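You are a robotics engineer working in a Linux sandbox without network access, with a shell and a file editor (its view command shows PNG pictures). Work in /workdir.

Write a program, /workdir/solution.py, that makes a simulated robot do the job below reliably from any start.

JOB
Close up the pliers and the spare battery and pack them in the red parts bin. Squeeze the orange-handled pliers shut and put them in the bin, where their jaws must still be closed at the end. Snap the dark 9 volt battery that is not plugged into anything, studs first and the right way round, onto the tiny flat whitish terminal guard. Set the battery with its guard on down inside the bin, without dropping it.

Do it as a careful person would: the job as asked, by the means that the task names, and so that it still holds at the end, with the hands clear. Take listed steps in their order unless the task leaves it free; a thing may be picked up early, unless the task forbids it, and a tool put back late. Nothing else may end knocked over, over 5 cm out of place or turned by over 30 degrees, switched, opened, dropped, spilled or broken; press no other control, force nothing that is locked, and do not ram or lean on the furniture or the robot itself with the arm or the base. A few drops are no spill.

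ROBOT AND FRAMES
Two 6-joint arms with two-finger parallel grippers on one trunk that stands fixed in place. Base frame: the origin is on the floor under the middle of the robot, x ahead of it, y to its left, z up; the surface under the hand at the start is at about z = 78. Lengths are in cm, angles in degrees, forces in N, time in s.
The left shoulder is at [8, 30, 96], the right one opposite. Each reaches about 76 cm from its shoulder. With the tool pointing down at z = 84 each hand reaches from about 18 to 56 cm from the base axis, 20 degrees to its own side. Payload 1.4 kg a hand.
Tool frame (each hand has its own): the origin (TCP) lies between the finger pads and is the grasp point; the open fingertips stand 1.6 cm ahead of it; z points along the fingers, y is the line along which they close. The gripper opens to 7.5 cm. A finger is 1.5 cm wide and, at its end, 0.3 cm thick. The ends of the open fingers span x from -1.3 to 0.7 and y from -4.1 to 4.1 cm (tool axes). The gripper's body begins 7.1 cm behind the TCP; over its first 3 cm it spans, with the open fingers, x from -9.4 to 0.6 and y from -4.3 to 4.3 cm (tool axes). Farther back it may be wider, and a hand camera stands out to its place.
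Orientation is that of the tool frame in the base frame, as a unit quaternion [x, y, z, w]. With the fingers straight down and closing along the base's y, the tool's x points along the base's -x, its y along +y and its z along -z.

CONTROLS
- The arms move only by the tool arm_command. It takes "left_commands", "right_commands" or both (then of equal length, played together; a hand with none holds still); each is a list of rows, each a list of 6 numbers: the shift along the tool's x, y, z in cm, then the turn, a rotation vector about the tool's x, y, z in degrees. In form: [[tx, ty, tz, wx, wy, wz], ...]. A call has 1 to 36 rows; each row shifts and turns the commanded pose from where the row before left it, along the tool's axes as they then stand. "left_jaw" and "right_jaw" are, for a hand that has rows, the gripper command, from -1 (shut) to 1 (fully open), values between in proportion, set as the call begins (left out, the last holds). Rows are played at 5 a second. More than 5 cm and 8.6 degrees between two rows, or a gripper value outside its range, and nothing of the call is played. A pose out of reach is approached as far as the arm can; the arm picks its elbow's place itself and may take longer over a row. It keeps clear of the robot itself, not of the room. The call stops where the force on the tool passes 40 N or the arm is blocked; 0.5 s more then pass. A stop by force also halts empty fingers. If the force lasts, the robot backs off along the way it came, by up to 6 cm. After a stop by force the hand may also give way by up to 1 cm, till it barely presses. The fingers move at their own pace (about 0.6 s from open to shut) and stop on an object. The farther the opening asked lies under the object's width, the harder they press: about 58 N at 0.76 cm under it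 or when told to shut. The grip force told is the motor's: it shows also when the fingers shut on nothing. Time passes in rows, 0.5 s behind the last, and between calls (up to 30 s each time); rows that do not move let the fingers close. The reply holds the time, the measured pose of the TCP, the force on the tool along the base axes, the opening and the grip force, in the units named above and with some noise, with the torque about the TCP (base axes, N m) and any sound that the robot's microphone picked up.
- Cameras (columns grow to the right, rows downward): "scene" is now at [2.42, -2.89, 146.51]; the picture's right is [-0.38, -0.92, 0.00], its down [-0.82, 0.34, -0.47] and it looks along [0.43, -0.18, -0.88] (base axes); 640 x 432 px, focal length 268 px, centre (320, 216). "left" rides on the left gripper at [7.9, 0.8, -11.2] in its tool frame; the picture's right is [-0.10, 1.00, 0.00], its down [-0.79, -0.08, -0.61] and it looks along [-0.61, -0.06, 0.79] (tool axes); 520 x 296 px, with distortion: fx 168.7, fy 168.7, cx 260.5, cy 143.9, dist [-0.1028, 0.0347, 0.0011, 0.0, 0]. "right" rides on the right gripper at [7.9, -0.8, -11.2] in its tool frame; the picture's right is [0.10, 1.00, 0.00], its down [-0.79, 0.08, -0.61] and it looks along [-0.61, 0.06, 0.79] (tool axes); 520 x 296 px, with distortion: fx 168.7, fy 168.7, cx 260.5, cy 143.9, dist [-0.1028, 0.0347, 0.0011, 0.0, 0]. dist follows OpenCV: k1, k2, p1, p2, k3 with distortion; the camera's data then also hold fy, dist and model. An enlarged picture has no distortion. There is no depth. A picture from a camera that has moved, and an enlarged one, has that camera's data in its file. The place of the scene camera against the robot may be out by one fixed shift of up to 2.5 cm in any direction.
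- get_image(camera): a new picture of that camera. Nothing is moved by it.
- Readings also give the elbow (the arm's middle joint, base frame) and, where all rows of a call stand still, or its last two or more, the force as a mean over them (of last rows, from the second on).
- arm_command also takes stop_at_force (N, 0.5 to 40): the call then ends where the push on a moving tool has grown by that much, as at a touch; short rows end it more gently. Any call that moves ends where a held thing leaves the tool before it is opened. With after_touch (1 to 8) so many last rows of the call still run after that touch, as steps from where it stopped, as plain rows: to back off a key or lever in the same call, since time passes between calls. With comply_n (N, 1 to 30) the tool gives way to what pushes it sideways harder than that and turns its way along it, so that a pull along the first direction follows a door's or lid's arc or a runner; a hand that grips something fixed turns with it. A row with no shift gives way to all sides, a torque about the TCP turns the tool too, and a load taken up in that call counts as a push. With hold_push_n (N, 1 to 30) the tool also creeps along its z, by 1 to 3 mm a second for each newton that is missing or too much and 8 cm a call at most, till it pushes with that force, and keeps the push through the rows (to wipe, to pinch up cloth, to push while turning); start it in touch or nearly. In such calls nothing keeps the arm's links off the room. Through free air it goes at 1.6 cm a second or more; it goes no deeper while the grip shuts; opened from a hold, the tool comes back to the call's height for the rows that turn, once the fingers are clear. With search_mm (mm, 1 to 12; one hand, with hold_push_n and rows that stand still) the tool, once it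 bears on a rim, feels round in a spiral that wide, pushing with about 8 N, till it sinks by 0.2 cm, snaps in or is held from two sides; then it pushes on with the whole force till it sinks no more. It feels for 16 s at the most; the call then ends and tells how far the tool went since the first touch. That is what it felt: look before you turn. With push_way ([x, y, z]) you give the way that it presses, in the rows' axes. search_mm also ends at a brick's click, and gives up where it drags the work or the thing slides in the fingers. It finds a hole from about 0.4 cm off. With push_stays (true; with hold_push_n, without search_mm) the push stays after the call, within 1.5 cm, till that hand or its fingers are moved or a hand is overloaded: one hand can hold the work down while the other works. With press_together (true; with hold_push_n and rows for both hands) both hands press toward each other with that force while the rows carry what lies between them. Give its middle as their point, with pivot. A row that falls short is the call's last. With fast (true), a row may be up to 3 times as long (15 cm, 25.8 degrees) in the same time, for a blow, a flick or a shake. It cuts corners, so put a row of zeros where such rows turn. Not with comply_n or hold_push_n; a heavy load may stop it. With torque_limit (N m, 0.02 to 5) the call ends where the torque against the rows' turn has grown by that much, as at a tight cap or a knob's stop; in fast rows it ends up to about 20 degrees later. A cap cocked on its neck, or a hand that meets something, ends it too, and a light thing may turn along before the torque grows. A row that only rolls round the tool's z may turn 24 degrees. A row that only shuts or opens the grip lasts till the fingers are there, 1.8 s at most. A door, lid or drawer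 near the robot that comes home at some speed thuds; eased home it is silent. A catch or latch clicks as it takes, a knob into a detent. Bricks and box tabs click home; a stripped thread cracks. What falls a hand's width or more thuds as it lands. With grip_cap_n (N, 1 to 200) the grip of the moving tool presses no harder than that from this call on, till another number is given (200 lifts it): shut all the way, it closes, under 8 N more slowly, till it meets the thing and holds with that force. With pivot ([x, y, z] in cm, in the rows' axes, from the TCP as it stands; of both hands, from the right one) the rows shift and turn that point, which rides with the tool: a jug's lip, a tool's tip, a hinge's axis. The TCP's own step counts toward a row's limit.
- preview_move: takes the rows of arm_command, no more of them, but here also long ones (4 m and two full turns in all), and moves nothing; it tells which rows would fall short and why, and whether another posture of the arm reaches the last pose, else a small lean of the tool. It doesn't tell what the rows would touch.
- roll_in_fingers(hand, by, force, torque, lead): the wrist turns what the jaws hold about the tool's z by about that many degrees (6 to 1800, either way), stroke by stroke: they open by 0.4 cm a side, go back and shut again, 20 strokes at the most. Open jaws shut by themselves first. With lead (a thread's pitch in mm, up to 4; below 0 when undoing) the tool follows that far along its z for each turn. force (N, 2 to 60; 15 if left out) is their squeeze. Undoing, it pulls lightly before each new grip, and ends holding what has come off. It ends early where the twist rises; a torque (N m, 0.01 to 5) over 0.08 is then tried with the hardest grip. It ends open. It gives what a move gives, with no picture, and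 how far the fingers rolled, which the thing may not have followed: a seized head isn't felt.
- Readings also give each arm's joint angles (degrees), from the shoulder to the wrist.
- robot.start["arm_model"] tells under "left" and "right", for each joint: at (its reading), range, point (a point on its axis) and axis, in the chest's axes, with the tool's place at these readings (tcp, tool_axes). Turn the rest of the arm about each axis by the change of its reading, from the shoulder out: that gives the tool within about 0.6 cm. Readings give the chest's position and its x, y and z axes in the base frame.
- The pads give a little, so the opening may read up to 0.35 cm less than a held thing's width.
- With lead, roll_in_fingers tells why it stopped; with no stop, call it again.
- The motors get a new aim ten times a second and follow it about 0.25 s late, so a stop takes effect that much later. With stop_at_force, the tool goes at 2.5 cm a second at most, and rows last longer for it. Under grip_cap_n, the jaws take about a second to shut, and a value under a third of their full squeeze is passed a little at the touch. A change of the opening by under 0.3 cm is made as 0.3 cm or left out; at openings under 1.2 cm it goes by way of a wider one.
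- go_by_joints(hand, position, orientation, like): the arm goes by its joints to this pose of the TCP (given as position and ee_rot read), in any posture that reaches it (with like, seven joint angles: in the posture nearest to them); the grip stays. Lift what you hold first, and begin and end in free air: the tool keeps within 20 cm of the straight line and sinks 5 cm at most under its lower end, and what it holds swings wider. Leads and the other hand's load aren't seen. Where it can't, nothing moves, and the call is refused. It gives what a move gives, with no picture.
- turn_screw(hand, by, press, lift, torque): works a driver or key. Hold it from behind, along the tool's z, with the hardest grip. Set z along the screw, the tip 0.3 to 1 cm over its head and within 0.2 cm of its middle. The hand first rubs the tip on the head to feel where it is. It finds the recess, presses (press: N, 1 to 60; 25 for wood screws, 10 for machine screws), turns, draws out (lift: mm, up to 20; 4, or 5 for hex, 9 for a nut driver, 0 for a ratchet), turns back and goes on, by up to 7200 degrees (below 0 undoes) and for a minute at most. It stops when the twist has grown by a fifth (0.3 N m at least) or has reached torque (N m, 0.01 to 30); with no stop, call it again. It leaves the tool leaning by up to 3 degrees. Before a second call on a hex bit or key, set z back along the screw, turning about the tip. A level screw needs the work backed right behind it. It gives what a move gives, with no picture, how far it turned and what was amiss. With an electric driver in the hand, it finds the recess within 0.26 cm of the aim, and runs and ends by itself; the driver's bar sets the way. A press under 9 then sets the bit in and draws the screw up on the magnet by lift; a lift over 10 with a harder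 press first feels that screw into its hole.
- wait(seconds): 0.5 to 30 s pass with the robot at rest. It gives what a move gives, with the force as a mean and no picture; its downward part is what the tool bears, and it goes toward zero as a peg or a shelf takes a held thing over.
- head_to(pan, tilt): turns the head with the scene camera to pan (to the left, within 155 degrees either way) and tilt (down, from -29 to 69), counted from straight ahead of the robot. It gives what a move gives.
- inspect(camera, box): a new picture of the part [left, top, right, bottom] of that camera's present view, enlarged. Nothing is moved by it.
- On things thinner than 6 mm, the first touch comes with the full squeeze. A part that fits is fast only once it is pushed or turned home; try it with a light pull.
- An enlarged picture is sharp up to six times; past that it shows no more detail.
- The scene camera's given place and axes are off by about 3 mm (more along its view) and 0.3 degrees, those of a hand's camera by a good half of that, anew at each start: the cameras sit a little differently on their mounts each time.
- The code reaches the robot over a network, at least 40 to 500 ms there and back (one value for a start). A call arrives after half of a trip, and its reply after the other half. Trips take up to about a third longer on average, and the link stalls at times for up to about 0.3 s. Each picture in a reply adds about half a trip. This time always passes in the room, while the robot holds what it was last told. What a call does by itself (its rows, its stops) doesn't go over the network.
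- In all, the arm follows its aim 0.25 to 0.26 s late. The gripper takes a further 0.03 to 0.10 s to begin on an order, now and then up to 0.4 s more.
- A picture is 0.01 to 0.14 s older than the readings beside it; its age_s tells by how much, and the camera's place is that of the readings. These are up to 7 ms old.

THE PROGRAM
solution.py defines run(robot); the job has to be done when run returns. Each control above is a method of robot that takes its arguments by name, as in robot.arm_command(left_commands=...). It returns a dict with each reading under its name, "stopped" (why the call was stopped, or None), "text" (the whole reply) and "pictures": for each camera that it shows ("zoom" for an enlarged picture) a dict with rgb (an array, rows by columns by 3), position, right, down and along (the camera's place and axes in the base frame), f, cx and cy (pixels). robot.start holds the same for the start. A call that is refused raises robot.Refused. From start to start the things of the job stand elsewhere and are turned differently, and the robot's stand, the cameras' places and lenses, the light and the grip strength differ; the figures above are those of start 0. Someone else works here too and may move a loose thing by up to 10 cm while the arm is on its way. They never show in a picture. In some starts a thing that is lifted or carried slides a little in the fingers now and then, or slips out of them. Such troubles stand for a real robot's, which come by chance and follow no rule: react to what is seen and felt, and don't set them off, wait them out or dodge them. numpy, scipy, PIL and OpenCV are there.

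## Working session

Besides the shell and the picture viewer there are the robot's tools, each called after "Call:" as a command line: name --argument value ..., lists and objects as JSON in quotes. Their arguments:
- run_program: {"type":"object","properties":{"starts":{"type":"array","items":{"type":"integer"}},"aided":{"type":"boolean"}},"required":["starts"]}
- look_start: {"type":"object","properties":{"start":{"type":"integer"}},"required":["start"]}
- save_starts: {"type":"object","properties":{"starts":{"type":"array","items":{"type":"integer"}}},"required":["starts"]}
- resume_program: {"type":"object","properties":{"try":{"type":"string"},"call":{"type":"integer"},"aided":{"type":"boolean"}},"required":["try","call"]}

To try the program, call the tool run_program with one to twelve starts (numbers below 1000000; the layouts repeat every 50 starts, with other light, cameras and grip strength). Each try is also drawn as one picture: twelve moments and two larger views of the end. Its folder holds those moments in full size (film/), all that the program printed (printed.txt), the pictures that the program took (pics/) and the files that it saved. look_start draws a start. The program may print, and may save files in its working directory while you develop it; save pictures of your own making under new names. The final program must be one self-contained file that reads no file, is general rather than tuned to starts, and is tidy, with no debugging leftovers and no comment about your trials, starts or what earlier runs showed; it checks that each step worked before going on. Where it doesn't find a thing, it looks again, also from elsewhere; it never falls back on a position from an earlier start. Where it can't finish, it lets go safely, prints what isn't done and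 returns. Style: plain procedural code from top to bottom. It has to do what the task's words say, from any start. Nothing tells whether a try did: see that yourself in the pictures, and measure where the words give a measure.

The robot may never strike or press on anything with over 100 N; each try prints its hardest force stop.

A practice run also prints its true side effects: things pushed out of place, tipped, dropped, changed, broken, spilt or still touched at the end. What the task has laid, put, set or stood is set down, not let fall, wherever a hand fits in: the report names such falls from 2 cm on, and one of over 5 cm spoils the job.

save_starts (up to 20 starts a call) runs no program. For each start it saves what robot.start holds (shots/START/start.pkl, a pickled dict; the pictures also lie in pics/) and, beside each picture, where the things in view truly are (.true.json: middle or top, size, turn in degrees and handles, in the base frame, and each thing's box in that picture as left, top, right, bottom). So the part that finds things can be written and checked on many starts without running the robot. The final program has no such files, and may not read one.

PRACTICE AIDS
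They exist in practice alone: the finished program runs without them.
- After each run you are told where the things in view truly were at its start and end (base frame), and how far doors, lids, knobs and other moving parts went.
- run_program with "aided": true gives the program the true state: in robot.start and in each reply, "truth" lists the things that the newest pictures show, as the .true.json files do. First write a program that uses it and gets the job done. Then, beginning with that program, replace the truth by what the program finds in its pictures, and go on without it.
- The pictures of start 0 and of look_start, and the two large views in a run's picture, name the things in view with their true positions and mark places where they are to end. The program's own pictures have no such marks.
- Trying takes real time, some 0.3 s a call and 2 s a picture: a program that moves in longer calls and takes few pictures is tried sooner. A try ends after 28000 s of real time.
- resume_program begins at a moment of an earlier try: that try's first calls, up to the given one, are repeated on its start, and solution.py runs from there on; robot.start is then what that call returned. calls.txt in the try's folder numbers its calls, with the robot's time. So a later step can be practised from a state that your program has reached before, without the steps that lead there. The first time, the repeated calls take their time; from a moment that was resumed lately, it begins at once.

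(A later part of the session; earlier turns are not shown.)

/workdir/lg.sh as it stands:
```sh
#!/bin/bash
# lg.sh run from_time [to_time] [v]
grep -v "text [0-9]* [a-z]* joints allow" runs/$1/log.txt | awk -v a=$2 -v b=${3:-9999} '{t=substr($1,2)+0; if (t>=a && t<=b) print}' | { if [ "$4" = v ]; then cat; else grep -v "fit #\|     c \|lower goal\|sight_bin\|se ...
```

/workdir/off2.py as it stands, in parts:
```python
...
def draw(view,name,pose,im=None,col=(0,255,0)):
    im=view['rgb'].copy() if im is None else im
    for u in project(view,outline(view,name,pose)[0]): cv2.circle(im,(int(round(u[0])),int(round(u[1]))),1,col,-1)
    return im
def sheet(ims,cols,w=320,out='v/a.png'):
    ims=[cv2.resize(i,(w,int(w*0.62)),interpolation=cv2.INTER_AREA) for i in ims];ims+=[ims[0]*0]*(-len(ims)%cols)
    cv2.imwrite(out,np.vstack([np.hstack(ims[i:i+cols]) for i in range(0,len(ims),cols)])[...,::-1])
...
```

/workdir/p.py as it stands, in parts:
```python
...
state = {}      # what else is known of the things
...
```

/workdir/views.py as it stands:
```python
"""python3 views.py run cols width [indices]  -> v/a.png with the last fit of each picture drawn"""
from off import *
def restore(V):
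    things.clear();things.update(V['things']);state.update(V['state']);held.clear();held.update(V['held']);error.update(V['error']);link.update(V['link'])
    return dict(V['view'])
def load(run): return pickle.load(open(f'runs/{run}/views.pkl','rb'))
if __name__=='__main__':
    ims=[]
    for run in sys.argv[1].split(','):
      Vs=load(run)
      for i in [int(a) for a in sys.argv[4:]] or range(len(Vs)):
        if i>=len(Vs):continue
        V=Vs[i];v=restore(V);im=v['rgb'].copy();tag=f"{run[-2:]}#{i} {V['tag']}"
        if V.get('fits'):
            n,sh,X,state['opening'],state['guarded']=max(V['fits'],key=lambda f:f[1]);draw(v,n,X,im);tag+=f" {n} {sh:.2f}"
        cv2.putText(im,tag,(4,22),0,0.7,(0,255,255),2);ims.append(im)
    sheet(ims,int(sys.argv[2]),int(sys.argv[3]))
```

Call:
run_program --starts '[100,101,105,107,108,112,114,122]' --aided true

```text
start 100: the program ran to its end; ended at 532 s after 450 calls; force stops 0; side effects: none; picture: runs/036_start100/film.png
truly, at the start (base frame, cm): pliers handle middle [27.3, -20.6, 78.9], turned to 30.0 degrees (shut 0.0, open 30.0); orange combination pliers middle [32.5, -18.9, 78.9], turned -66.0 degrees; battery terminal guard middle [35.0, 15.4, 78.3], turned 137.0 degrees; spare 9 volt battery middle [48.0, 20.0, 80.3], turned -90.0 degrees; short red wire middle [54.5, -26.6, 78.2], turned -116.0 degrees; cream surface socket middle [64.9, 30.8, 80.0], turned -84.0 degrees; red parts bin middle [50.0, -7.0, 84.2], turned 0.0 degrees; light blue cable middle [67.6, -35.9, 78.8]; white cable middle [70.4, -40.0, 79.2]; clear-handled screwdriver middle [68.4, -5.5, 78.8], turned 17.0 degrees; white switch third rocker middle [65.0, 4.2, 80.4], turned to 7.0 degrees (shut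 -7.0, open 7.0); tall blue housing middle [56.5, 63.5, 81.2], turned -104.0 degrees; white switch second rocker middle [66.9, 4.1, 80.4], turned to 7.0 degrees (shut -7.0, open 7.0); white triple switch middle [66.9, 4.1, 79.2], turned -93.0 degrees; dark blue cable middle [75.2, -41.0, 78.3]; white switch first rocker middle [68.9, 4.0, 80.4], turned to -7.0 degrees (shut -7.0, open 7.0)
truly, at the end (base frame, cm): pliers handle middle [49.2, -4.7, 79.3], turned to 0.0 degrees (shut 0.0, open 30.0); orange combination pliers middle [51.8, -6.6, 79.3], turned -86.0 degrees; battery terminal guard middle [46.0, -11.8, 78.7], turned 152.0 degrees; cream surface socket middle [64.9, 30.8, 80.0], turned -84.0 degrees; tall blue housing middle [56.5, 63.5, 81.2], turned -104.0 degrees; light blue cable middle [67.6, -35.9, 78.8]; red parts bin middle [50.0, -6.6, 84.2], turned 0.0 degrees; white cable middle [70.4, -40.0, 79.2]
truly, parts that move: pliers handle turns from 0 (shut) to 30 (open) degrees: 30 at the start, -0 to 30 on the way, 0 at the end; white switch third rocker turns from -7 (shut) to 7 (open) degrees: 7 at the start, 7 to 7 on the way, 7 at the end; white switch second rocker turns from -7 (shut) to 7 (open) degrees: 7 at the start, 7 to 7 on the way, 7 at the end; white switch first rocker turns from -7 (shut) to 7 (open) degrees: -7 at the start, -7 to -7 on the way, -7 at the end
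scenario {'todo': ['battery+'], 'at': 0.6}
Trouble: the battery slipped out of the fingers.
Done.

start 101: the program ran to its end; ended at 3416 s after 2566 calls; force stops 0; side effects: pliers was dropped, not set down; orange combination pliers was let fall 12 cm into its place; picture: runs/036_start101/film.png
truly, at the start (base frame, cm): pliers handle middle [31.3, -12.6, 78.9], turned to 30.0 degrees (shut 0.0, open 30.0); orange combination pliers middle [36.5, -14.1, 78.9], turned -100.0 degrees; battery terminal guard middle [41.7, 16.2, 78.3], turned 106.0 degrees; spare 9 volt battery middle [53.0, 20.0, 80.3], turned -90.0 degrees; short red wire middle [59.5, -26.6, 78.2], turned -116.0 degrees; red parts bin middle [52.6, -3.9, 84.2], turned 180.0 degrees; cream surface socket middle [69.9, 30.8, 80.0], turned -84.0 degrees; light blue cable middle [72.6, -35.9, 78.8]; white cable middle [75.4, -40.0, 79.2]; clear-handled screwdriver middle [73.4, -5.5, 78.8], turned 17.0 degrees; white switch third rocker middle [70.0, 4.2, 80.4], turned to 7.0 degrees (shut -7.0, open 7.0); tall blue housing middle [61.5, 63.5, 81.2], turned -104.0 degrees; white switch second rocker middle [71.9, 4.1, 80.4], turned to 7.0 degrees (shut -7.0, open 7.0); white triple switch middle [71.9, 4.1, 79.2], turned -93.0 degrees; dark blue cable middle [80.2, -41.0, 78.3]; white switch first rocker middle [73.9, 4.0, 80.4], turned to -7.0 degrees (shut -7.0, open 7.0)
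truly, at the end (base frame, cm): pliers handle middle [51.3, 0.7, 83.2], turned to 2.3 degrees (shut 0.0, open 30.0); orange combination pliers middle [54.3, -0.8, 82.6], turned -81.0 degrees; battery terminal guard middle [35.7, 7.6, 78.3], turned 150.0 degrees; spare 9 volt battery middle [36.4, 22.6, 80.3], turned -1.0 degrees; cream surface socket middle [69.9, 30.8, 80.0], turned -84.0 degrees; tall blue housing middle [61.5, 63.5, 81.2], turned -104.0 degrees; red parts bin middle [52.6, -3.8, 84.2], turned 179.0 degrees; light blue cable middle [72.6, -35.9, 78.8]; white cable middle [75.4, -40.0, 79.2]
truly, parts that move: pliers handle turns from 0 (shut) to 30 (open) degrees: 30 at the start, -0 to 30 on the way, 2.3 at the end; white switch third rocker turns from -7 (shut) to 7 (open) degrees: 7 at the start, 7 to 7 on the way, 7 at the end; white switch second rocker turns from -7 (shut) to 7 (open) degrees: 7 at the start, 7 to 7 on the way, 7 at the end; white switch first rocker turns from -7 (shut) to 7 (open) degrees: -7 at the start, -7 to -7 on the way, -7 at the end
scenario {'todo': ['pliers', 'battery'], 'at': 0.9}
Trouble: the pliers cannot be seen in the expected place.
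Trouble: the pliers cannot be seen in the expected place.
Trouble: the pliers slipped out of the fingers.
Trouble: the battery slipped out of the fingers.
Trouble: the battery could not be brought into place.
Trouble: the battery could not be brought into place.
Trouble: the battery could not be brought into place.
Trouble: the battery could not be brought into place.
Trouble: the battery could not be brought into place.
Trouble: the battery could not be brought into place.
Trouble: the battery could not be brought into place.
Trouble: the battery could not be brought into place.
Trouble: the battery could not be brought into place.
Trouble: the battery could not be brought into place.
Trouble: the battery could not be brought into place.
Trouble: the battery could not be brought into place.
Trouble: the battery could not be brought into place.
Trouble: the battery could not be brought into place.
Trouble: the battery could not be brought into place.
Trouble: the battery cannot be seen in the expected place.
Not done: the guard is not on the battery; the battery is not packed.

start 105: the program ran to its end; ended at 3353 s after 2951 calls; force stops 0; side effects: none; picture: runs/036_start105/film.png
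truly, at the start (base frame, cm): pliers handle middle [46.7, -23.1, 78.9], turned to 30.0 degrees (shut 0.0, open 30.0); orange combination pliers middle [48.9, -28.1, 78.9], turned -150.0 degrees; battery terminal guard middle [44.9, 9.8, 78.3], turned 46.0 degrees; spare 9 volt battery middle [58.0, 20.0, 80.3], turned -90.0 degrees; short red wire middle [64.5, -26.6, 78.2], turned -116.0 degrees; red parts bin middle [59.5, -4.9, 84.2], turned 8.0 degrees; cream surface socket middle [74.9, 30.8, 80.0], turned -84.0 degrees; light blue cable middle [77.6, -35.9, 78.8]; white cable middle [80.4, -40.0, 79.2]; tall blue housing middle [66.5, 63.5, 81.2], turned -104.0 degrees
truly, at the end (base frame, cm): pliers handle middle [60.7, -3.2, 79.3], turned to 0.0 degrees (shut 0.0, open 30.0); orange combination pliers middle [63.4, -4.9, 79.3], turned -84.0 degrees; battery terminal guard middle [42.2, 10.2, 78.3], turned 150.0 degrees; spare 9 volt battery middle [41.8, 3.2, 80.3], turned -180.0 degrees; tall blue housing middle [66.5, 63.5, 81.2], turned -104.0 degrees; cream surface socket middle [74.9, 30.8, 80.0], turned -84.0 degrees; red parts bin middle [59.8, -4.8, 84.3], turned 10.0 degrees
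truly, parts that move: pliers handle turns from 0 (shut) to 30 (open) degrees: 30 at the start, -0 to 30 on the way, 0 at the end; white switch first rocker turns from -7 (shut) to 7 (open) degrees: -7 at the start, -7 to -7 on the way, -7 at the end; white switch second rocker turns from -7 (shut) to 7 (open) degrees: 7 at the start, 7 to 7 on the way, 7 at the end; white switch third rocker turns from -7 (shut) to 7 (open) degrees: 7 at the start, 7 to 7 on the way, 7 at the end
scenario {'todo': ['battery'], 'at': 0.6}
Trouble: the battery slipped out of the fingers.
Trouble: the battery cannot be seen in the expected place.
Trouble: the battery could not be brought into place.
Trouble: the battery could not be brought into place.
Trouble: the battery could not be brought into place.
Trouble: the battery could not be brought into place.
Trouble: the battery could not be brought into place.
Trouble: the battery could not be brought into place.
Trouble: the battery could not be brought into place.
Trouble: the battery could not be brought into place.
Trouble: the battery could not be brought into place.
Trouble: the battery could not be brought into place.
Trouble: the battery could not be brought into place.
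Trouble: the battery could not be brought into place.
Trouble: the battery could not be brought into place.
Trouble: the battery could not be brought into place.
Trouble: the battery could not be brought into place.
Trouble: the battery could not be brought into place.
Trouble: the battery could not be brought into place.
Not done: the guard is not on the battery; the battery is not packed.

start 107: the program ran to its end; ended at 734 s after 492 calls; force stops 0; side effects: none; picture: runs/036_start107/film.png
truly, at the start (base frame, cm): pliers handle middle [33.9, -15.1, 78.9], turned to 30.0 degrees (shut 0.0, open 30.0); orange combination pliers middle [39.0, -17.2, 78.9], turned -106.0 degrees; battery terminal guard middle [44.0, 10.8, 78.3], turned -63.0 degrees; spare 9 volt battery middle [53.0, 20.0, 80.3], turned -90.0 degrees; short red wire middle [59.5, -26.6, 78.2], turned -116.0 degrees; red parts bin middle [55.0, -7.0, 84.2], turned 0.0 degrees; cream surface socket middle [69.9, 30.8, 80.0], turned -84.0 degrees; light blue cable middle [72.6, -35.9, 78.8]; white cable middle [75.4, -40.0, 79.2]; clear-handled screwdriver middle [73.4, -5.5, 78.8], turned 17.0 degrees; tall blue housing middle [61.5, 63.5, 81.2], turned -104.0 degrees; white triple switch middle [71.9, 4.1, 79.2], turned -93.0 degrees; dark blue cable middle [80.2, -41.0, 78.3]; white switch first rocker middle [73.9, 4.0, 80.4], turned to -7.0 degrees (shut -7.0, open 7.0)
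truly, at the end (base frame, cm): orange combination pliers middle [56.6, -7.2, 79.3], turned -93.0 degrees; battery terminal guard middle [51.2, -12.5, 78.7], turned 90.0 degrees; cream surface socket middle [69.9, 30.8, 80.0], turned -84.0 degrees; red parts bin middle [55.0, -7.0, 84.2], turned 0.0 degrees; tall blue housing middle [61.5, 63.5, 81.2], turned -104.0 degrees; light blue cable middle [72.6, -35.9, 78.8]; white cable middle [75.4, -40.0, 79.2]
truly, parts that move: pliers handle turns from 0 (shut) to 30 (open) degrees: 30 at the start, -0 to 30 on the way, 0 at the end; white switch first rocker turns from -7 (shut) to 7 (open) degrees: -7 at the start, -7 to -7 on the way, -7 at the end; white switch third rocker turns from -7 (shut) to 7 (open) degrees: 7 at the start, 7 to 7 on the way, 7 at the end; white switch second rocker turns from -7 (shut) to 7 (open) degrees: 7 at the start, 7 to 7 on the way, 7 at the end
scenario {'todo': ['pliers', 'battery'], 'at': 0.3}
Trouble: the pliers slipped out of the fingers.
Trouble: the battery slipped out of the fingers.
Done.

start 108: the program ran to its end; ended at 661 s after 473 calls; force stops 0; side effects: none; picture: runs/036_start108/film.png
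truly, at the start (base frame, cm): pliers handle middle [30.8, -19.7, 78.9], turned to 30.0 degrees (shut 0.0, open 30.0); orange combination pliers middle [35.1, -16.3, 78.9], turned -46.0 degrees; battery terminal guard middle [36.7, 6.4, 78.3], turned -52.0 degrees; spare 9 volt battery middle [53.0, 20.0, 80.3], turned -90.0 degrees; short red wire middle [59.5, -26.6, 78.2], turned -116.0 degrees; cream surface socket middle [69.9, 30.8, 80.0], turned -84.0 degrees; red parts bin middle [54.3, -3.4, 84.2], turned -4.0 degrees; light blue cable middle [72.6, -35.9, 78.8]; white cable middle [75.4, -40.0, 79.2]; tall blue housing middle [61.5, 63.5, 81.2], turned -104.0 degrees; white switch third rocker middle [70.0, 4.2, 80.4], turned to 7.0 degrees (shut -7.0, open 7.0); white switch second rocker middle [71.9, 4.1, 80.4], turned to 7.0 degrees (shut -7.0, open 7.0); white triple switch middle [71.9, 4.1, 79.2], turned -93.0 degrees; dark blue cable middle [80.2, -41.0, 78.3]; white switch first rocker middle [73.9, 4.0, 80.4], turned to -7.0 degrees (shut -7.0, open 7.0)
truly, at the end (base frame, cm): pliers handle middle [55.0, -2.2, 79.3], turned to 0.1 degrees (shut 0.0, open 30.0); orange combination pliers middle [57.6, -4.0, 79.3], turned -85.0 degrees; battery terminal guard middle [51.9, -10.1, 78.7], turned 178.0 degrees; spare 9 volt battery middle [51.9, -10.1, 81.1], turned 179.0 degrees; cream surface socket middle [69.9, 30.8, 80.0], turned -84.0 degrees; tall blue housing middle [61.5, 63.5, 81.2], turned -104.0 degrees; light blue cable middle [72.6, -35.9, 78.8]; red parts bin middle [54.3, -3.4, 84.2], turned -4.0 degrees; white cable middle [75.4, -40.0, 79.2]
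truly, parts that move: pliers handle turns from 0 (shut) to 30 (open) degrees: 30 at the start, -0 to 30 on the way, 0.1 at the end; white switch third rocker turns from -7 (shut) to 7 (open) degrees: 7 at the start, 7 to 7 on the way, 7 at the end; white switch second rocker turns from -7 (shut) to 7 (open) degrees: 7 at the start, 7 to 7 on the way, 7 at the end; white switch first rocker turns from -7 (shut) to 7 (open) degrees: -7 at the start, -7 to -7 on the way, -7 at the end
scenario {'todo': ['pliers', 'battery'], 'at': 0.3}
Trouble: the pliers slipped out of the fingers.
Trouble: the battery slipped out of the fingers.
Done.

start 112: the program ran to its end; ended at 341 s after 325 calls; force stops 0; side effects: none; picture: runs/036_start112/film.png
truly, at the start (base frame, cm): pliers handle middle [31.6, -23.2, 78.9], turned to 30.0 degrees (shut 0.0, open 30.0); orange combination pliers middle [37.0, -22.7, 78.9], turned -79.0 degrees; battery terminal guard middle [36.8, 5.4, 78.3], turned -140.0 degrees; spare 9 volt battery middle [53.0, 20.0, 80.3], turned -90.0 degrees; short red wire middle [59.5, -26.6, 78.2], turned -116.0 degrees; red parts bin middle [53.4, -11.2, 84.2], turned 178.0 degrees; cream surface socket middle [69.9, 30.8, 80.0], turned -84.0 degrees; light blue cable middle [72.6, -35.9, 78.8]; white cable middle [75.4, -40.0, 79.2]; clear-handled screwdriver middle [73.4, -5.5, 78.8], turned 17.0 degrees; tall blue housing middle [61.5, 63.5, 81.2], turned -104.0 degrees; white switch third rocker middle [70.0, 4.2, 80.4], turned to 7.0 degrees (shut -7.0, open 7.0); white switch second rocker middle [71.9, 4.1, 80.4], turned to 7.0 degrees (shut -7.0, open 7.0); white triple switch middle [71.9, 4.1, 79.2], turned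 -93.0 degrees; single-stripped white lead middle [71.5, -1.3, 78.2], turned -168.0 degrees; dark blue cable middle [80.2, -41.0, 78.3]
truly, at the end (base frame, cm): pliers handle middle [54.1, -10.4, 79.3], turned to -0.0 degrees (shut 0.0, open 30.0); orange combination pliers middle [57.1, -11.6, 79.3], turned -73.0 degrees; battery terminal guard middle [53.5, -19.5, 78.7], turned 103.0 degrees; spare 9 volt battery middle [53.5, -19.5, 81.1], turned 104.0 degrees; red parts bin middle [53.4, -11.2, 84.2], turned 179.0 degrees; cream surface socket middle [69.9, 30.8, 80.0], turned -84.0 degrees; tall blue housing middle [61.5, 63.5, 81.2], turned -104.0 degrees; light blue cable middle [72.6, -35.9, 78.8]; white cable middle [75.4, -40.0, 79.2]
truly, parts that move: pliers handle turns from 0 (shut) to 30 (open) degrees: 30 at the start, -0 to 30 on the way, -0 at the end; white switch third rocker turns from -7 (shut) to 7 (open) degrees: 7 at the start, 7 to 7 on the way, 7 at the end; white switch second rocker turns from -7 (shut) to 7 (open) degrees: 7 at the start, 7 to 7 on the way, 7 at the end; white switch first rocker turns from -7 (shut) to 7 (open) degrees: -7 at the start, -7 to -7 on the way, -7 at the end
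scenario {'todo': ['battery+'], 'at': 0.9}
Trouble: the battery slipped out of the fingers.
Done.

start 114: the program ran to its end; ended at 1017 s after 676 calls; force stops 0; side effects: none; picture: runs/036_start114/film.png
truly, at the start (base frame, cm): pliers handle middle [37.9, -11.8, 78.9], turned to 30.0 degrees (shut 0.0, open 30.0); orange combination pliers middle [43.2, -13.1, 78.9], turned -98.0 degrees; battery terminal guard middle [38.5, 16.9, 78.3], turned 139.0 degrees; spare 9 volt battery middle [58.0, 20.0, 80.3], turned -90.0 degrees; short red wire middle [64.5, -26.6, 78.2], turned -116.0 degrees; red parts bin middle [60.0, -7.0, 84.2], turned 0.0 degrees; cream surface socket middle [74.9, 30.8, 80.0], turned -84.0 degrees; light blue cable middle [77.6, -35.9, 78.8]; white cable middle [80.4, -40.0, 79.2]; tall blue housing middle [66.5, 63.5, 81.2], turned -104.0 degrees; clear-handled screwdriver middle [78.4, -5.5, 78.8], turned 17.0 degrees
truly, at the end (base frame, cm): pliers handle middle [64.4, -5.8, 79.3], turned to -0.0 degrees (shut 0.0, open 30.0); orange combination pliers middle [61.6, -7.2, 79.3], turned -103.0 degrees; battery terminal guard middle [38.5, 16.2, 78.3], turned 149.0 degrees; spare 9 volt battery middle [57.6, 14.5, 78.9], turned 9.0 degrees; red parts bin middle [60.5, -7.0, 84.2], turned 0.0 degrees; tall blue housing middle [66.5, 63.5, 81.2], turned -104.0 degrees; cream surface socket middle [74.9, 30.8, 80.0], turned -84.0 degrees
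truly, parts that move: pliers handle turns from 0 (shut) to 30 (open) degrees: 30 at the start, -0 to 30 on the way, -0 at the end; white switch first rocker turns from -7 (shut) to 7 (open) degrees: -7 at the start, -7 to -7 on the way, -7 at the end; white switch third rocker turns from -7 (shut) to 7 (open) degrees: 7 at the start, 7 to 7 on the way, 7 at the end; white switch second rocker turns from -7 (shut) to 7 (open) degrees: 7 at the start, 7 to 7 on the way, 7 at the end
scenario {'todo': ['pliers', 'battery'], 'at': 0.3}
Trouble: the pliers cannot be seen in the expected place.
Trouble: the pliers slipped out of the fingers.
Trouble: the battery slipped out of the fingers.
Trouble: no hand has room to move the battery.
Trouble: no hand has room to move the battery.
Trouble: no hand has room to move the battery.
Trouble: no hand has room to move the battery.
Trouble: no hand has room to move the battery.
Trouble: no hand has room to move the battery.
Trouble: no hand has room to move the battery.
Trouble: no hand has room to move the battery.
Trouble: no hand has room to move the battery.
Trouble: no hand has room to move the battery.
Trouble: no hand has room to move the battery.
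Trouble: no hand has room to move the battery.
Trouble: no hand has room to move the battery.
Trouble: no hand has room to move the battery.
Trouble: no hand has room to move the battery.
Trouble: no hand has room to move the battery.
Not done: the guard is not on the battery; the battery is not packed.

start 122: the program ran to its end; ended at 3255 s after 2594 calls; force stops 0; side effects: none; picture: runs/036_start122/film.png
truly, at the start (base frame, cm): pliers handle middle [32.0, -14.5, 78.9], turned to 30.0 degrees (shut 0.0, open 30.0); orange combination pliers middle [37.4, -15.5, 78.9], turned -95.0 degrees; battery terminal guard middle [43.0, 4.3, 78.3], turned 51.0 degrees; spare 9 volt battery middle [53.0, 20.0, 80.3], turned -90.0 degrees; short red wire middle [59.5, -26.6, 78.2], turned -116.0 degrees; red parts bin middle [55.0, -7.0, 84.2], turned 0.0 degrees; cream surface socket middle [69.9, 30.8, 80.0], turned -84.0 degrees; light blue cable middle [72.6, -35.9, 78.8]; white cable middle [75.4, -40.0, 79.2]; clear-handled screwdriver middle [73.4, -5.5, 78.8], turned 17.0 degrees; white switch third rocker middle [70.0, 4.2, 80.4], turned to 7.0 degrees (shut -7.0, open 7.0); tall blue housing middle [61.5, 63.5, 81.2], turned -104.0 degrees; white switch second rocker middle [71.9, 4.1, 80.4], turned to 7.0 degrees (shut -7.0, open 7.0); white triple switch middle [71.9, 4.1, 79.2], turned -93.0 degrees; dark blue cable middle [80.2, -41.0, 78.3]; white switch first rocker middle [73.9, 4.0, 80.4], turned to -7.0 degrees (shut -7.0, open 7.0)
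truly, at the end (base frame, cm): pliers handle middle [55.3, -5.2, 79.3], turned to -0.0 degrees (shut 0.0, open 30.0); orange combination pliers middle [57.7, -7.3, 79.3], turned -92.0 degrees; battery terminal guard middle [37.2, 6.8, 78.3], turned 151.0 degrees; spare 9 volt battery middle [31.7, -10.8, 80.3], turned 0.0 degrees; cream surface socket middle [69.9, 30.8, 80.0], turned -84.0 degrees; tall blue housing middle [61.5, 63.5, 81.2], turned -104.0 degrees; red parts bin middle [55.0, -7.0, 84.2], turned 0.0 degrees; light blue cable middle [72.6, -35.9, 78.8]; white cable middle [75.4, -40.0, 79.2]
truly, parts that move: pliers handle turns from 0 (shut) to 30 (open) degrees: 30 at the start, -0 to 30 on the way, -0 at the end; white switch third rocker turns from -7 (shut) to 7 (open) degrees: 7 at the start, 7 to 7 on the way, 7 at the end; white switch second rocker turns from -7 (shut) to 7 (open) degrees: 7 at the start, 7 to 7 on the way, 7 at the end; white switch first rocker turns from -7 (shut) to 7 (open) degrees: -7 at the start, -7 to -7 on the way, -7 at the end
scenario {'todo': ['pliers', 'battery'], 'at': 0.6}
Trouble: the pliers slipped out of the fingers.
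Trouble: the battery slipped out of the fingers.
Trouble: the battery cannot be found.
Trouble: the battery cannot be found.
Trouble: the battery cannot be found.
Trouble: the battery cannot be seen in the expected place.
Trouble: the battery could not be brought into place.
Trouble: the battery could not be brought into place.
Trouble: the battery could not be brought into place.
Trouble: the battery could not be brought into place.
Trouble: the battery could not be brought into place.
Trouble: the battery could not be brought into place.
Trouble: the battery could not be brought into place.
Trouble: the battery could not be brought into place.
Trouble: the battery could not be brought into place.
Trouble: the battery could not be brought into place.
Trouble: the battery could not be brought into place.
Trouble: the battery could not be brought into place.
Trouble: the battery could not be brought into place.
Not done: the guard is not on the battery; the battery is not packed.
```

```bash
cd /workdir; for s in 101 105 114 122; do echo "== $s"; t=$(grep "DROP battery" runs/036_start$s/log.txt | head -1 | sed 's/\[\([0-9]*\)\].*/\1/'); W=200 ./lg.sh 036_start$s $t $((t+200)) | grep -v "route\|bin \[\|lower\|find -> pliers\|find -> guard\|look_out" | head -24; done
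```

```text
== 101
[294] DROP battery [ 38.41 -18.38 98.41] y-16.9 t73.5
[294] text 201 heard: thud
[294] !! arm_command 201 None thud
[298] PRINT Trouble: the battery slipped out of the fingers.
[308] find -> battery [ 48.61 -18.42 78.85] y-61.9 t90.0 share 0.78 open 0 head -0.01 TRUE [45.7, -18.0, 78.9] y118.0 t90
[371] choose -> battery right width 2.6 grip z [-0. -0.64 -0.77] goal [ 33. -12. 78.] y30.0 t0.0 final False
[424] look -> right battery [ 48.01 -18.77 78.85] y-62.4 t90.0 err [-0.39 -2.07 0.42] [ 3.78 0.67 -2.77] TRUE [45.7, -18.0, 78.9] y118.0 t90
[427] look -> right battery [ 47.91 -18.81 78.85] y-61.8 t90.0 err [-0.32 -2.03 0.45] [ 3.13 1.64 -2.81] TRUE [45.7, -18.0, 78.9] y118.0 t90
[449] check_grip -> slid 1.06 gap 2.54 in tool [-2.37 -0.1 4.73] now [ 48.84 -18.64 82.4 ] y-62.2 t85.9 TRUE [46.0, -18.1, 82.7] y118.0 t90
[449] choose -> battery right width 2.54 grip z [ 0.01 -0.59 -0.81] goal [ 33. -12. 78.] y30.0 t0.0 final False
[473] check_grip -> slid 0.15 gap 2.54 in tool [-2.33 -0.16 4.61] now [32.14 20. 95.5 ] y5.2 t103.4 TRUE [31.7, 18.5, 94.4] y-175.0 t75
[476] choose -> battery right width 2.54 grip z [ 0. -0.59 -0.81] goal [33. -6. 78.] y30.0 t0.0 final False
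[486] check_grip -> slid 0.05 gap 2.54 in tool [-2.31 -0.12 4.62] now [38.13 28.05 87.78] y4.4 t98.1 TRUE [37.8, 26.5, 86.6] y-175.0 t79
[490] choose -> battery right width 2.54 grip z [ 0.01 -0.58 -0.81] goal [33. -6. 78.] y30.0 t0.0 final False
== 105
[295] DROP battery [42.16 13.08 85.72] y-57.1 t56.5
[299] PRINT Trouble: the battery slipped out of the fingers.
[307] find -> battery [45.14 20.22 78.85] y-22.7 t90.0 share 0.81 open 0 head -0.05 TRUE [44.1, 18.9, 78.9] y-23.0 t90
[334] choose -> battery left width 2.6 grip z [-0. -0.64 -0.77] goal [42. 15. 78.] y150.0 t0.0 final False
[354] PRINT Trouble: the battery cannot be seen in the expected place.
[368] find -> battery [45.13 20.21 78.85] y-22.7 t90.0 share 0.81 open 0 head -0.04 TRUE [44.1, 18.9, 78.9] y-23.0 t90
[410] choose -> battery left width 2.6 grip z [-0. -0.64 -0.77] goal [42. 15. 78.] y150.0 t0.0 final False
[429] look -> left battery [45.13 20.21 78.85] y-22.7 t90.0 err [ 0.06 -1.55 -0.08] [-0.76 -2.11 -0.18] TRUE [44.1, 18.9, 78.9] y-23.0 t90
[433] look -> left battery [45.16 20.24 78.85] y-23.1 t90.0 err [ 0.06 -1.57 -0.16] [-0.45 -2.17 -0.19] TRUE [44.1, 18.9, 78.9] y-23.0 t90
[446] check_grip -> slid 0.40 gap 2.54 in tool [-2.21 -0.01 4.17] now [45.08 20.29 82.4 ] y-23.1 t85.9 TRUE [43.9, 19.0, 82.8] y-24.0 t90
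[446] choose -> battery left width 2.54 grip z [-0. -0.59 -0.81] goal [45. 21. 78.] y0.0 t0.0 final False
[467] check_grip -> slid 0.08 gap 2.52 in tool [-2.18 -0.01 4.24] now [ 40.04 -32.17 89.42] y170.0 t110.0 TRUE [40.1, -28.3, 88.4] y169.0 t66
[470] choose -> battery left width 2.52 grip z [-0. -0.58 -0.81] goal [39. 0. 78.] y-30.0 t0.0 final False
[478] check_grip -> slid 0.09 gap 2.52 in tool [-2.22 -0.01 4.17] now [ 37.89 -27.88 92.91] y170.4 t115.2 TRUE [38.5, -24.4, 91.7] y169.0 t62
[481] choose -> battery left width 2.52 grip z [-0. -0.58 -0.81] goal [39. 0. 78.] y-30.0 t0.0 final False
[489] check_grip -> slid 0.05 gap 2.52 in tool [-2.25 -0.01 4.2 ] now [ 40.02 -22. 87.31] y-175.0 t97.6 TRUE [39.8, -18.0, 87.0] y-177.0 t80
[492] choose -> battery left width 2.52 grip z [-0. -0.58 -0.81] goal [39. 0. 78.] y-30.0 t0.0 final False
== 114
[379] DROP battery [59.44 18.67 86.43] y-91.1 t5.5
[384] PRINT Trouble: the battery slipped out of the fingers.
[388] find -> battery [58.09 15.71 78.85] y9.7 t90.0 share 0.95 open 0 head -0.66 TRUE [57.6, 14.5, 78.9] y9.0 t90
[417] PRINT Trouble: no hand has room to move the battery.
[417] find -> battery [58.1 15.72 78.85] y9.8 t90.0 share 1.00 open 0 head -0.66 TRUE [57.6, 14.5, 78.9] y9.0 t90
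[449] PRINT Trouble: no hand has room to move the battery.
[467] find -> battery [57.94 15.7 78.85] y9.1 t90.0 share 0.88 open 0 head -0.66 TRUE [57.6, 14.5, 78.9] y9.0 t90
[499] PRINT Trouble: no hand has room to move the battery.
[499] find -> battery [58.12 15.72 78.85] y9.8 t90.0 share 0.98 open 0 head -0.66 TRUE [57.6, 14.5, 78.9] y9.0 t90
[556] PRINT Trouble: no hand has room to move the battery.
[556] find -> battery [58.12 15.72 78.85] y9.8 t90.0 share 0.99 open 0 head -0.66 TRUE [57.6, 14.5, 78.9] y9.0 t90
== 122
[273] DROP battery [41.85 6.36 84.75] y-18.3 t68.0
[278] PRINT Trouble: the battery slipped out of the fingers.
[286] find -> battery None share 0.64 open 0 head -0.70 TRUE [40.7, 12.1, 78.9] y-6.0 t90
[307] find -> battery [41.29 7.91 79.3 ] y67.2 t90.0 share 0.27 open 0 head -0.70 TRUE [40.7, 12.1, 78.9] y-6.0 t90
[346] choose -> pliers right width 6.5 grip z [-0.5 0.03 -0.87] goal [ 56.95 -12.46 79.22] y-88.9 t5.3 final True
[355] look -> right pliers [ 39.5 -30.19 78. ] y-117.2 t0.0 err [ 1.49 -1.45 0.01] [ 0.87 -1.39 0.81] TRUE [41.3, -25.8, 78.9] y-119.0 t0 pivot [38.1, -28.9, 78.9] open 3.2
[358] look -> right pliers [ 39.37 -30.59 78. ] y-117.4 t0.0 err [ 1.49 -1.45 -0.02] [ 0.83 -1.37 0.81] TRUE [41.3, -25.8, 78.9] y-119.0 t0 pivot [38.1, -28.9, 78.9] open 3.2
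[372] check_grip -> slid 0.47 gap 6.48 in tool [ 3.63 -0.14 -0.01] now [ 39.54 -30.32 81.86] y-117.9 t0.5 TRUE [41.1, -25.9, 82.9] y-117.0 t0 pivot [38.0, -29.1, 82.9] open -0.0
[372] choose -> pliers right width 6.48 grip z [-0.5 0.03 -0.86] goal [ 57.83 -12.58 79.7 ] y-92.6 t12.4 final True
[390] check_grip -> slid 0.11 gap 6.45 in tool [ 3.59 -0.13 0.08] now [ 57.54 -14.09 90.12] y-88.6 t21.0 TRUE [57.1, -8.7, 89.9] y-88.0 t21 pivot [56.0, -12.9, 90.8] open -0.0
[412] check_grip -> slid 0.09 gap 6.45 in tool [ 3.54 -0.11 0.12] now [ 57.87 -12.38 83.79] y-93.1 t12.2 TRUE [57.6, -7.0, 84.3] y-92.0 t13 pivot [56.2, -11.2, 84.4] open -0.0
[453] find -> battery None share 0.28 open 2 head -0.67 TRUE [40.7, 12.1, 78.9] y-6.0 t90
[469] find -> battery None share 0.72 open 2 head -0.67 TRUE [40.7, 12.1, 78.9] y-6.0 t90
```

```bash
cd /workdir && W=200 ./lg.sh 036_start101 490 900 | grep -v "bin \[\|lower\|find -> pliers\|find -> guard\|look_out" | head -60; grep -c . runs/036_start101/log.txt
```

```text
[490] choose -> battery right width 2.54 grip z [ 0.01 -0.58 -0.81] goal [33. -6. 78.] y30.0 t0.0 final False
[495] route -> right to [32.43 18.91 85.14] q [51. 57. 65. 20. 49. -8.] least 3.11 top 88 call 334
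[500] check_grip -> slid 0.11 gap 2.54 in tool [-2.28 -0.13 4.51] now [32.12 23.94 84.48] y0.4 t89.6 TRUE [31.6, 22.6, 84.0] y180.0 t89
[503] choose -> battery right width 2.54 grip z [ 0. -0.59 -0.81] goal [33. -6. 78.] y30.0 t0.0 final False
[509] route -> right to [32.17 17.04 88.35] q [ 51. 40. 107. -36. 43. -15.] least 3.84 top 88 call 342
[512] check_grip -> slid 0.11 gap 2.54 in tool [-2.18 -0.17 4.55] now [31.98 22.04 89.27] y4.6 t110.3 TRUE [31.5, 20.6, 87.8] y-175.0 t67
[516] choose -> battery right width 2.54 grip z [ 0. -0.58 -0.81] goal [33. -6. 78.] y30.0 t0.0 final False
[521] route -> right to [39.93 23.51 89.27] q [ 50. 57. 85. -43. 48. -53.] least 3.77 top 93 call 350
[527] check_grip -> slid 0.14 gap 2.54 in tool [-2.15 -0.1 4.44] now [38.12 27.85 90.72] y12.1 t110.3 TRUE [38.5, 26.9, 89.0] y-166.0 t68
[530] choose -> battery right width 2.54 grip z [ 0. -0.58 -0.81] goal [33. -6. 78.] y30.0 t0.0 final False
[536] route -> right to [40.56 27.1 86.1 ] q [ 59. 61. 79. -36. 16. -63.] least 3.71 top 89 call 359
[539] check_grip -> slid 0.03 gap 2.54 in tool [-2.16 -0.12 4.43] now [40.01 31.88 85.9 ] y6.1 t96.6 TRUE [40.0, 30.6, 84.6] y-173.0 t81
[542] choose -> battery right width 2.54 grip z [ 0. -0.58 -0.81] goal [33. -6. 78.] y30.0 t0.0 final False
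[548] route -> right to [33.21 15.37 90.6 ] q [ 52. 35. 120. -52. 39. -45.] least 2.75 top 99 call 367
[553] check_grip -> slid 0.06 gap 2.54 in tool [-2.15 -0.13 4.37] now [32.11 19.98 91.89] y6.5 t111.4 TRUE [32.0, 19.0, 90.4] y-172.0 t66
[557] choose -> battery right width 2.54 grip z [ 0. -0.58 -0.81] goal [33. -6. 78.] y30.0 t0.0 final False
[562] route -> right to [30.77 9.48 89.95] q [ 61. 28. 141. -73. 4. -30.] least 3.55 top 91 call 376
[566] check_grip -> slid 0.12 gap 2.54 in tool [-2.19 -0.16 4.48] now [31.98 13.89 90.98] y-21.5 t113.5 TRUE [30.7, 12.9, 89.4] y159.0 t63
[570] choose -> battery right width 2.54 grip z [ 0. -0.58 -0.81] goal [33. -6. 78.] y30.0 t0.0 final False
[575] route -> right to [37.19 17.27 90.57] q [ 61. 44. 116. -68. 2. -52.] least 3.52 top 91 call 385
[578] check_grip -> slid 0.07 gap 2.54 in tool [-2.16 -0.11 4.45] now [38.09 22. 91.78] y-24.7 t110.4 TRUE [37.3, 21.0, 90.2] y156.0 t67
[582] choose -> battery right width 2.54 grip z [ 0. -0.59 -0.81] goal [33. -6. 78.] y30.0 t0.0 final False
[588] route -> right to [30.91 15.23 87.69] q [ 60. 32. 123. -46. 12. -19.] least 4.18 top 90 call 393
[591] check_grip -> slid 0.04 gap 2.54 in tool [-2.17 -0.12 4.48] now [31.98 20.05 88.42] y-13.5 t107.6 TRUE [30.6, 19.0, 87.1] y167.0 t69
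[595] choose -> battery right width 2.54 grip z [ 0. -0.58 -0.81] goal [33. -6. 78.] y30.0 t0.0 final False
[600] route -> right to [31.12 11.11 86.28] q [ 51. 29. 118. -23. 31. -9.] least 4.20 top 88 call 401
[604] check_grip -> slid 0.05 gap 2.54 in tool [-2.17 -0.17 4.47] now [31.93 15.9 85.98] y-9.2 t96.7 TRUE [30.7, 14.7, 85.4] y171.0 t80
[607] PRINT Trouble: the battery could not be brought into place.
[607] route -> right to [ 36.07 -40.15 99.46] q [-25. -1. 105. 63. 33. -66.] least 4.92 top 99 call 407
[619] choose -> battery right width 2.54 grip z [ 0. -0.58 -0.81] goal [ 39. -21. 78.] y30.0 t0.0 final True
[619] route -> right to [ 38.42 -20.36 86.9 ] q [ 43. 29. 111. 48. -38. -79.] least 3.24 top 100 call 420
[632] check_grip -> slid 0.07 gap 2.54 in tool [-2.19 -0.2 4.42] now [ 38.82 -21.11 81.77] y30.6 t0.5 TRUE [38.5, -19.3, 84.2] y-149.0 t177
[656] look -> right battery [ 38.9 -20.9 78. ] y30.4 t0.0 err [-0.3 -2.39 -0.07] [ 2.7 -1.01 -4.57] TRUE [38.6, -19.2, 80.4] y-150.0 t178
[656] choose -> guard left width 2.0 grip z [-0.64 0. -0.77] goal [33. 6. 78.] y120.0 t0.0 final True
[656] route -> right to [ 35.7 -40.39 98.93] q [-25. -1. 105. 63. 33. -66.] least 4.05 top 99 call 449
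[680] route -> left to [41.67 15.54 83.61] q [-11. 18. 122. 17. -33. 55.] least 3.49 top 99 call 455
[684] look -> left guard [41.79 14.73 78. ] y106.7 t0.0 err [ 0.21 -0.64 -0.44] [ 0.4 1.76 -0.21] TRUE [41.7, 16.2, 78.3] y106.0 t0
[687] look -> left guard [41.77 14.68 78. ] y106.8 t0.0 err [ 0.21 -0.65 -0.39] [ 0.54 1.77 -0.21] TRUE [41.7, 16.2, 78.3] y106.0 t0
[707] check_grip -> slid 0.16 gap 1.92 in tool [ 0.39 -0.15 1.97] now [41.45 14.62 81.94] y106.5 t0.2 TRUE [41.7, 16.2, 78.3] y106.0 t0
[707] choose -> guard left width 1.92 grip z [-0.64 0. -0.77] goal [36. 6. 78.] y150.0 t0.0 final True
[707] route -> left to [35.24 6.62 83.76] q [-40. 8. 138. -8. 7. -8.] least 3.38 top 84 call 480
[714] check_grip -> slid 0.02 gap 1.92 in tool [ 0.4 -0.15 1.96] now [36.14 6.08 82. ] y150.1 t0.2 TRUE [41.7, 16.2, 78.3] y106.0 t0
[735] look -> left guard [36.1 5.83 78. ] y150.4 t0.0 err [ 0.38 -0.43 -0.83] [ 1.29 1.43 -0.2 ] TRUE [41.7, 16.2, 78.3] y106.0 t0
[735] choose -> battery right width 2.6 grip z [-0. -0.17 -0.98] goal [36.1 5.83 78.6 ] y150.4 t0.0 final True
[735] route -> left to [36.38 37.57 98.17] q [ 25. -1. 105. 63. -33. 66.] least 3.45 top 98 call 504
[744] route -> right to [ 38.77 -20.69 86.67] q [ 18. 22. 104. 51. -12. 73.] least 2.47 top 99 call 509
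[753] look -> right battery [ 38.97 -20.96 78. ] y30.5 t0.0 err [ 0.6 -1.77 0.57] [ 1.67 -1.32 -4.6 ] TRUE [38.6, -19.2, 80.4] y-150.0 t178
[757] look -> right battery [ 38.92 -20.83 78. ] y30.7 t0.0 err [ 0.62 -1.76 0.5 ] [ 1.59 -1.05 -4.6 ] TRUE [38.6, -19.2, 80.4] y-150.0 t178
[771] check_grip -> slid 0.12 gap 2.54 in tool [ 0.63 -0.05 4.62] now [ 38.86 -20.81 82.08] y30.6 t0.4 TRUE [38.6, -19.1, 84.3] y-149.0 t179
[771] choose -> battery right width 2.54 grip z [-0.01 -0.17 -0.98] goal [36.1 5.83 78.6 ] y150.4 t0.0 final True
[774] route -> right to [34.95 15.6 93.92] q [ 44. 39. 98. -30. 61. -1.] least 3.21 top 99 call 536
[788] check_grip -> slid 0.17 gap 2.54 in tool [ 0.65 -0.16 4.57] now [34.12 20.06 92.83] y-170.0 t74.2 TRUE [33.7, 18.7, 92.7] y11.0 t108
[792] choose -> battery right width 2.54 grip z [-0.01 -0.16 -0.99] goal [36.1 5.83 78.6 ] y150.4 t0.0 final True
[794] route -> right to [33.96 15.47 93.73] q [ 49. 34. 116. -52. 45. -23.] least 5.78 top 94 call 549
[798] check_grip -> slid 0.06 gap 2.54 in tool [ 0.69 -0.13 4.54] now [34.02 20.05 93.08] y-174.6 t77.0 TRUE [33.0, 18.7, 92.6] y7.0 t105
[801] choose -> battery right width 2.54 grip z [-0.01 -0.16 -0.99] goal [36.1 5.83 78.6 ] y150.4 t0.0 final True
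[804] route -> right to [30.4 19.7 92.63] q [ 64. 41. 121. -75. 12. -27.] least 3.03 top 94 call 557
[807] check_grip -> slid 0.05 gap 2.54 in tool [ 0.73 -0.15 4.54] now [32.1 24.03 92.75] y163.1 t85.9 TRUE [30.3, 23.0, 91.6] y-14.0 t97
[810] choose -> battery right width 2.54 grip z [-0.01 -0.16 -0.99] goal [36.1 5.83 78.6 ] y150.4 t0.0 final True
[813] route -> right to [32.38 11.42 93.92] q [ 44. 36. 126. -76. 56. -22.] least 2.82 top 94 call 565
3223
```

```bash
cd /workdir && cat > t76.py <<'EOF'
from views import *
ims=[]
for run,t0,t1 in (('036_start101',308,450),('036_start105',307,447),('036_start122',286,310)):
    Vs=load(run);k=0
    for i,V in enumerate(Vs):
        F=[f for f in V.get('fits',[]) if f[0]=='battery']
        if F and t0-3<V['link']['clock']<t1 and k<6:
            v=restore(V);n,sh,X,_,state['guarded']=max(F,key=lambda f:f[1]);im=draw(v,'battery',X);k+=1
            cv2.putText(im,f"{run[-3:]}#{i} {sh:.2f}",(4,22),0,0.7,(0,255,255),2);ims.append(im)
sheet(ims,4,450)
EOF
python3 t76.py
```

```text
(no output)
```

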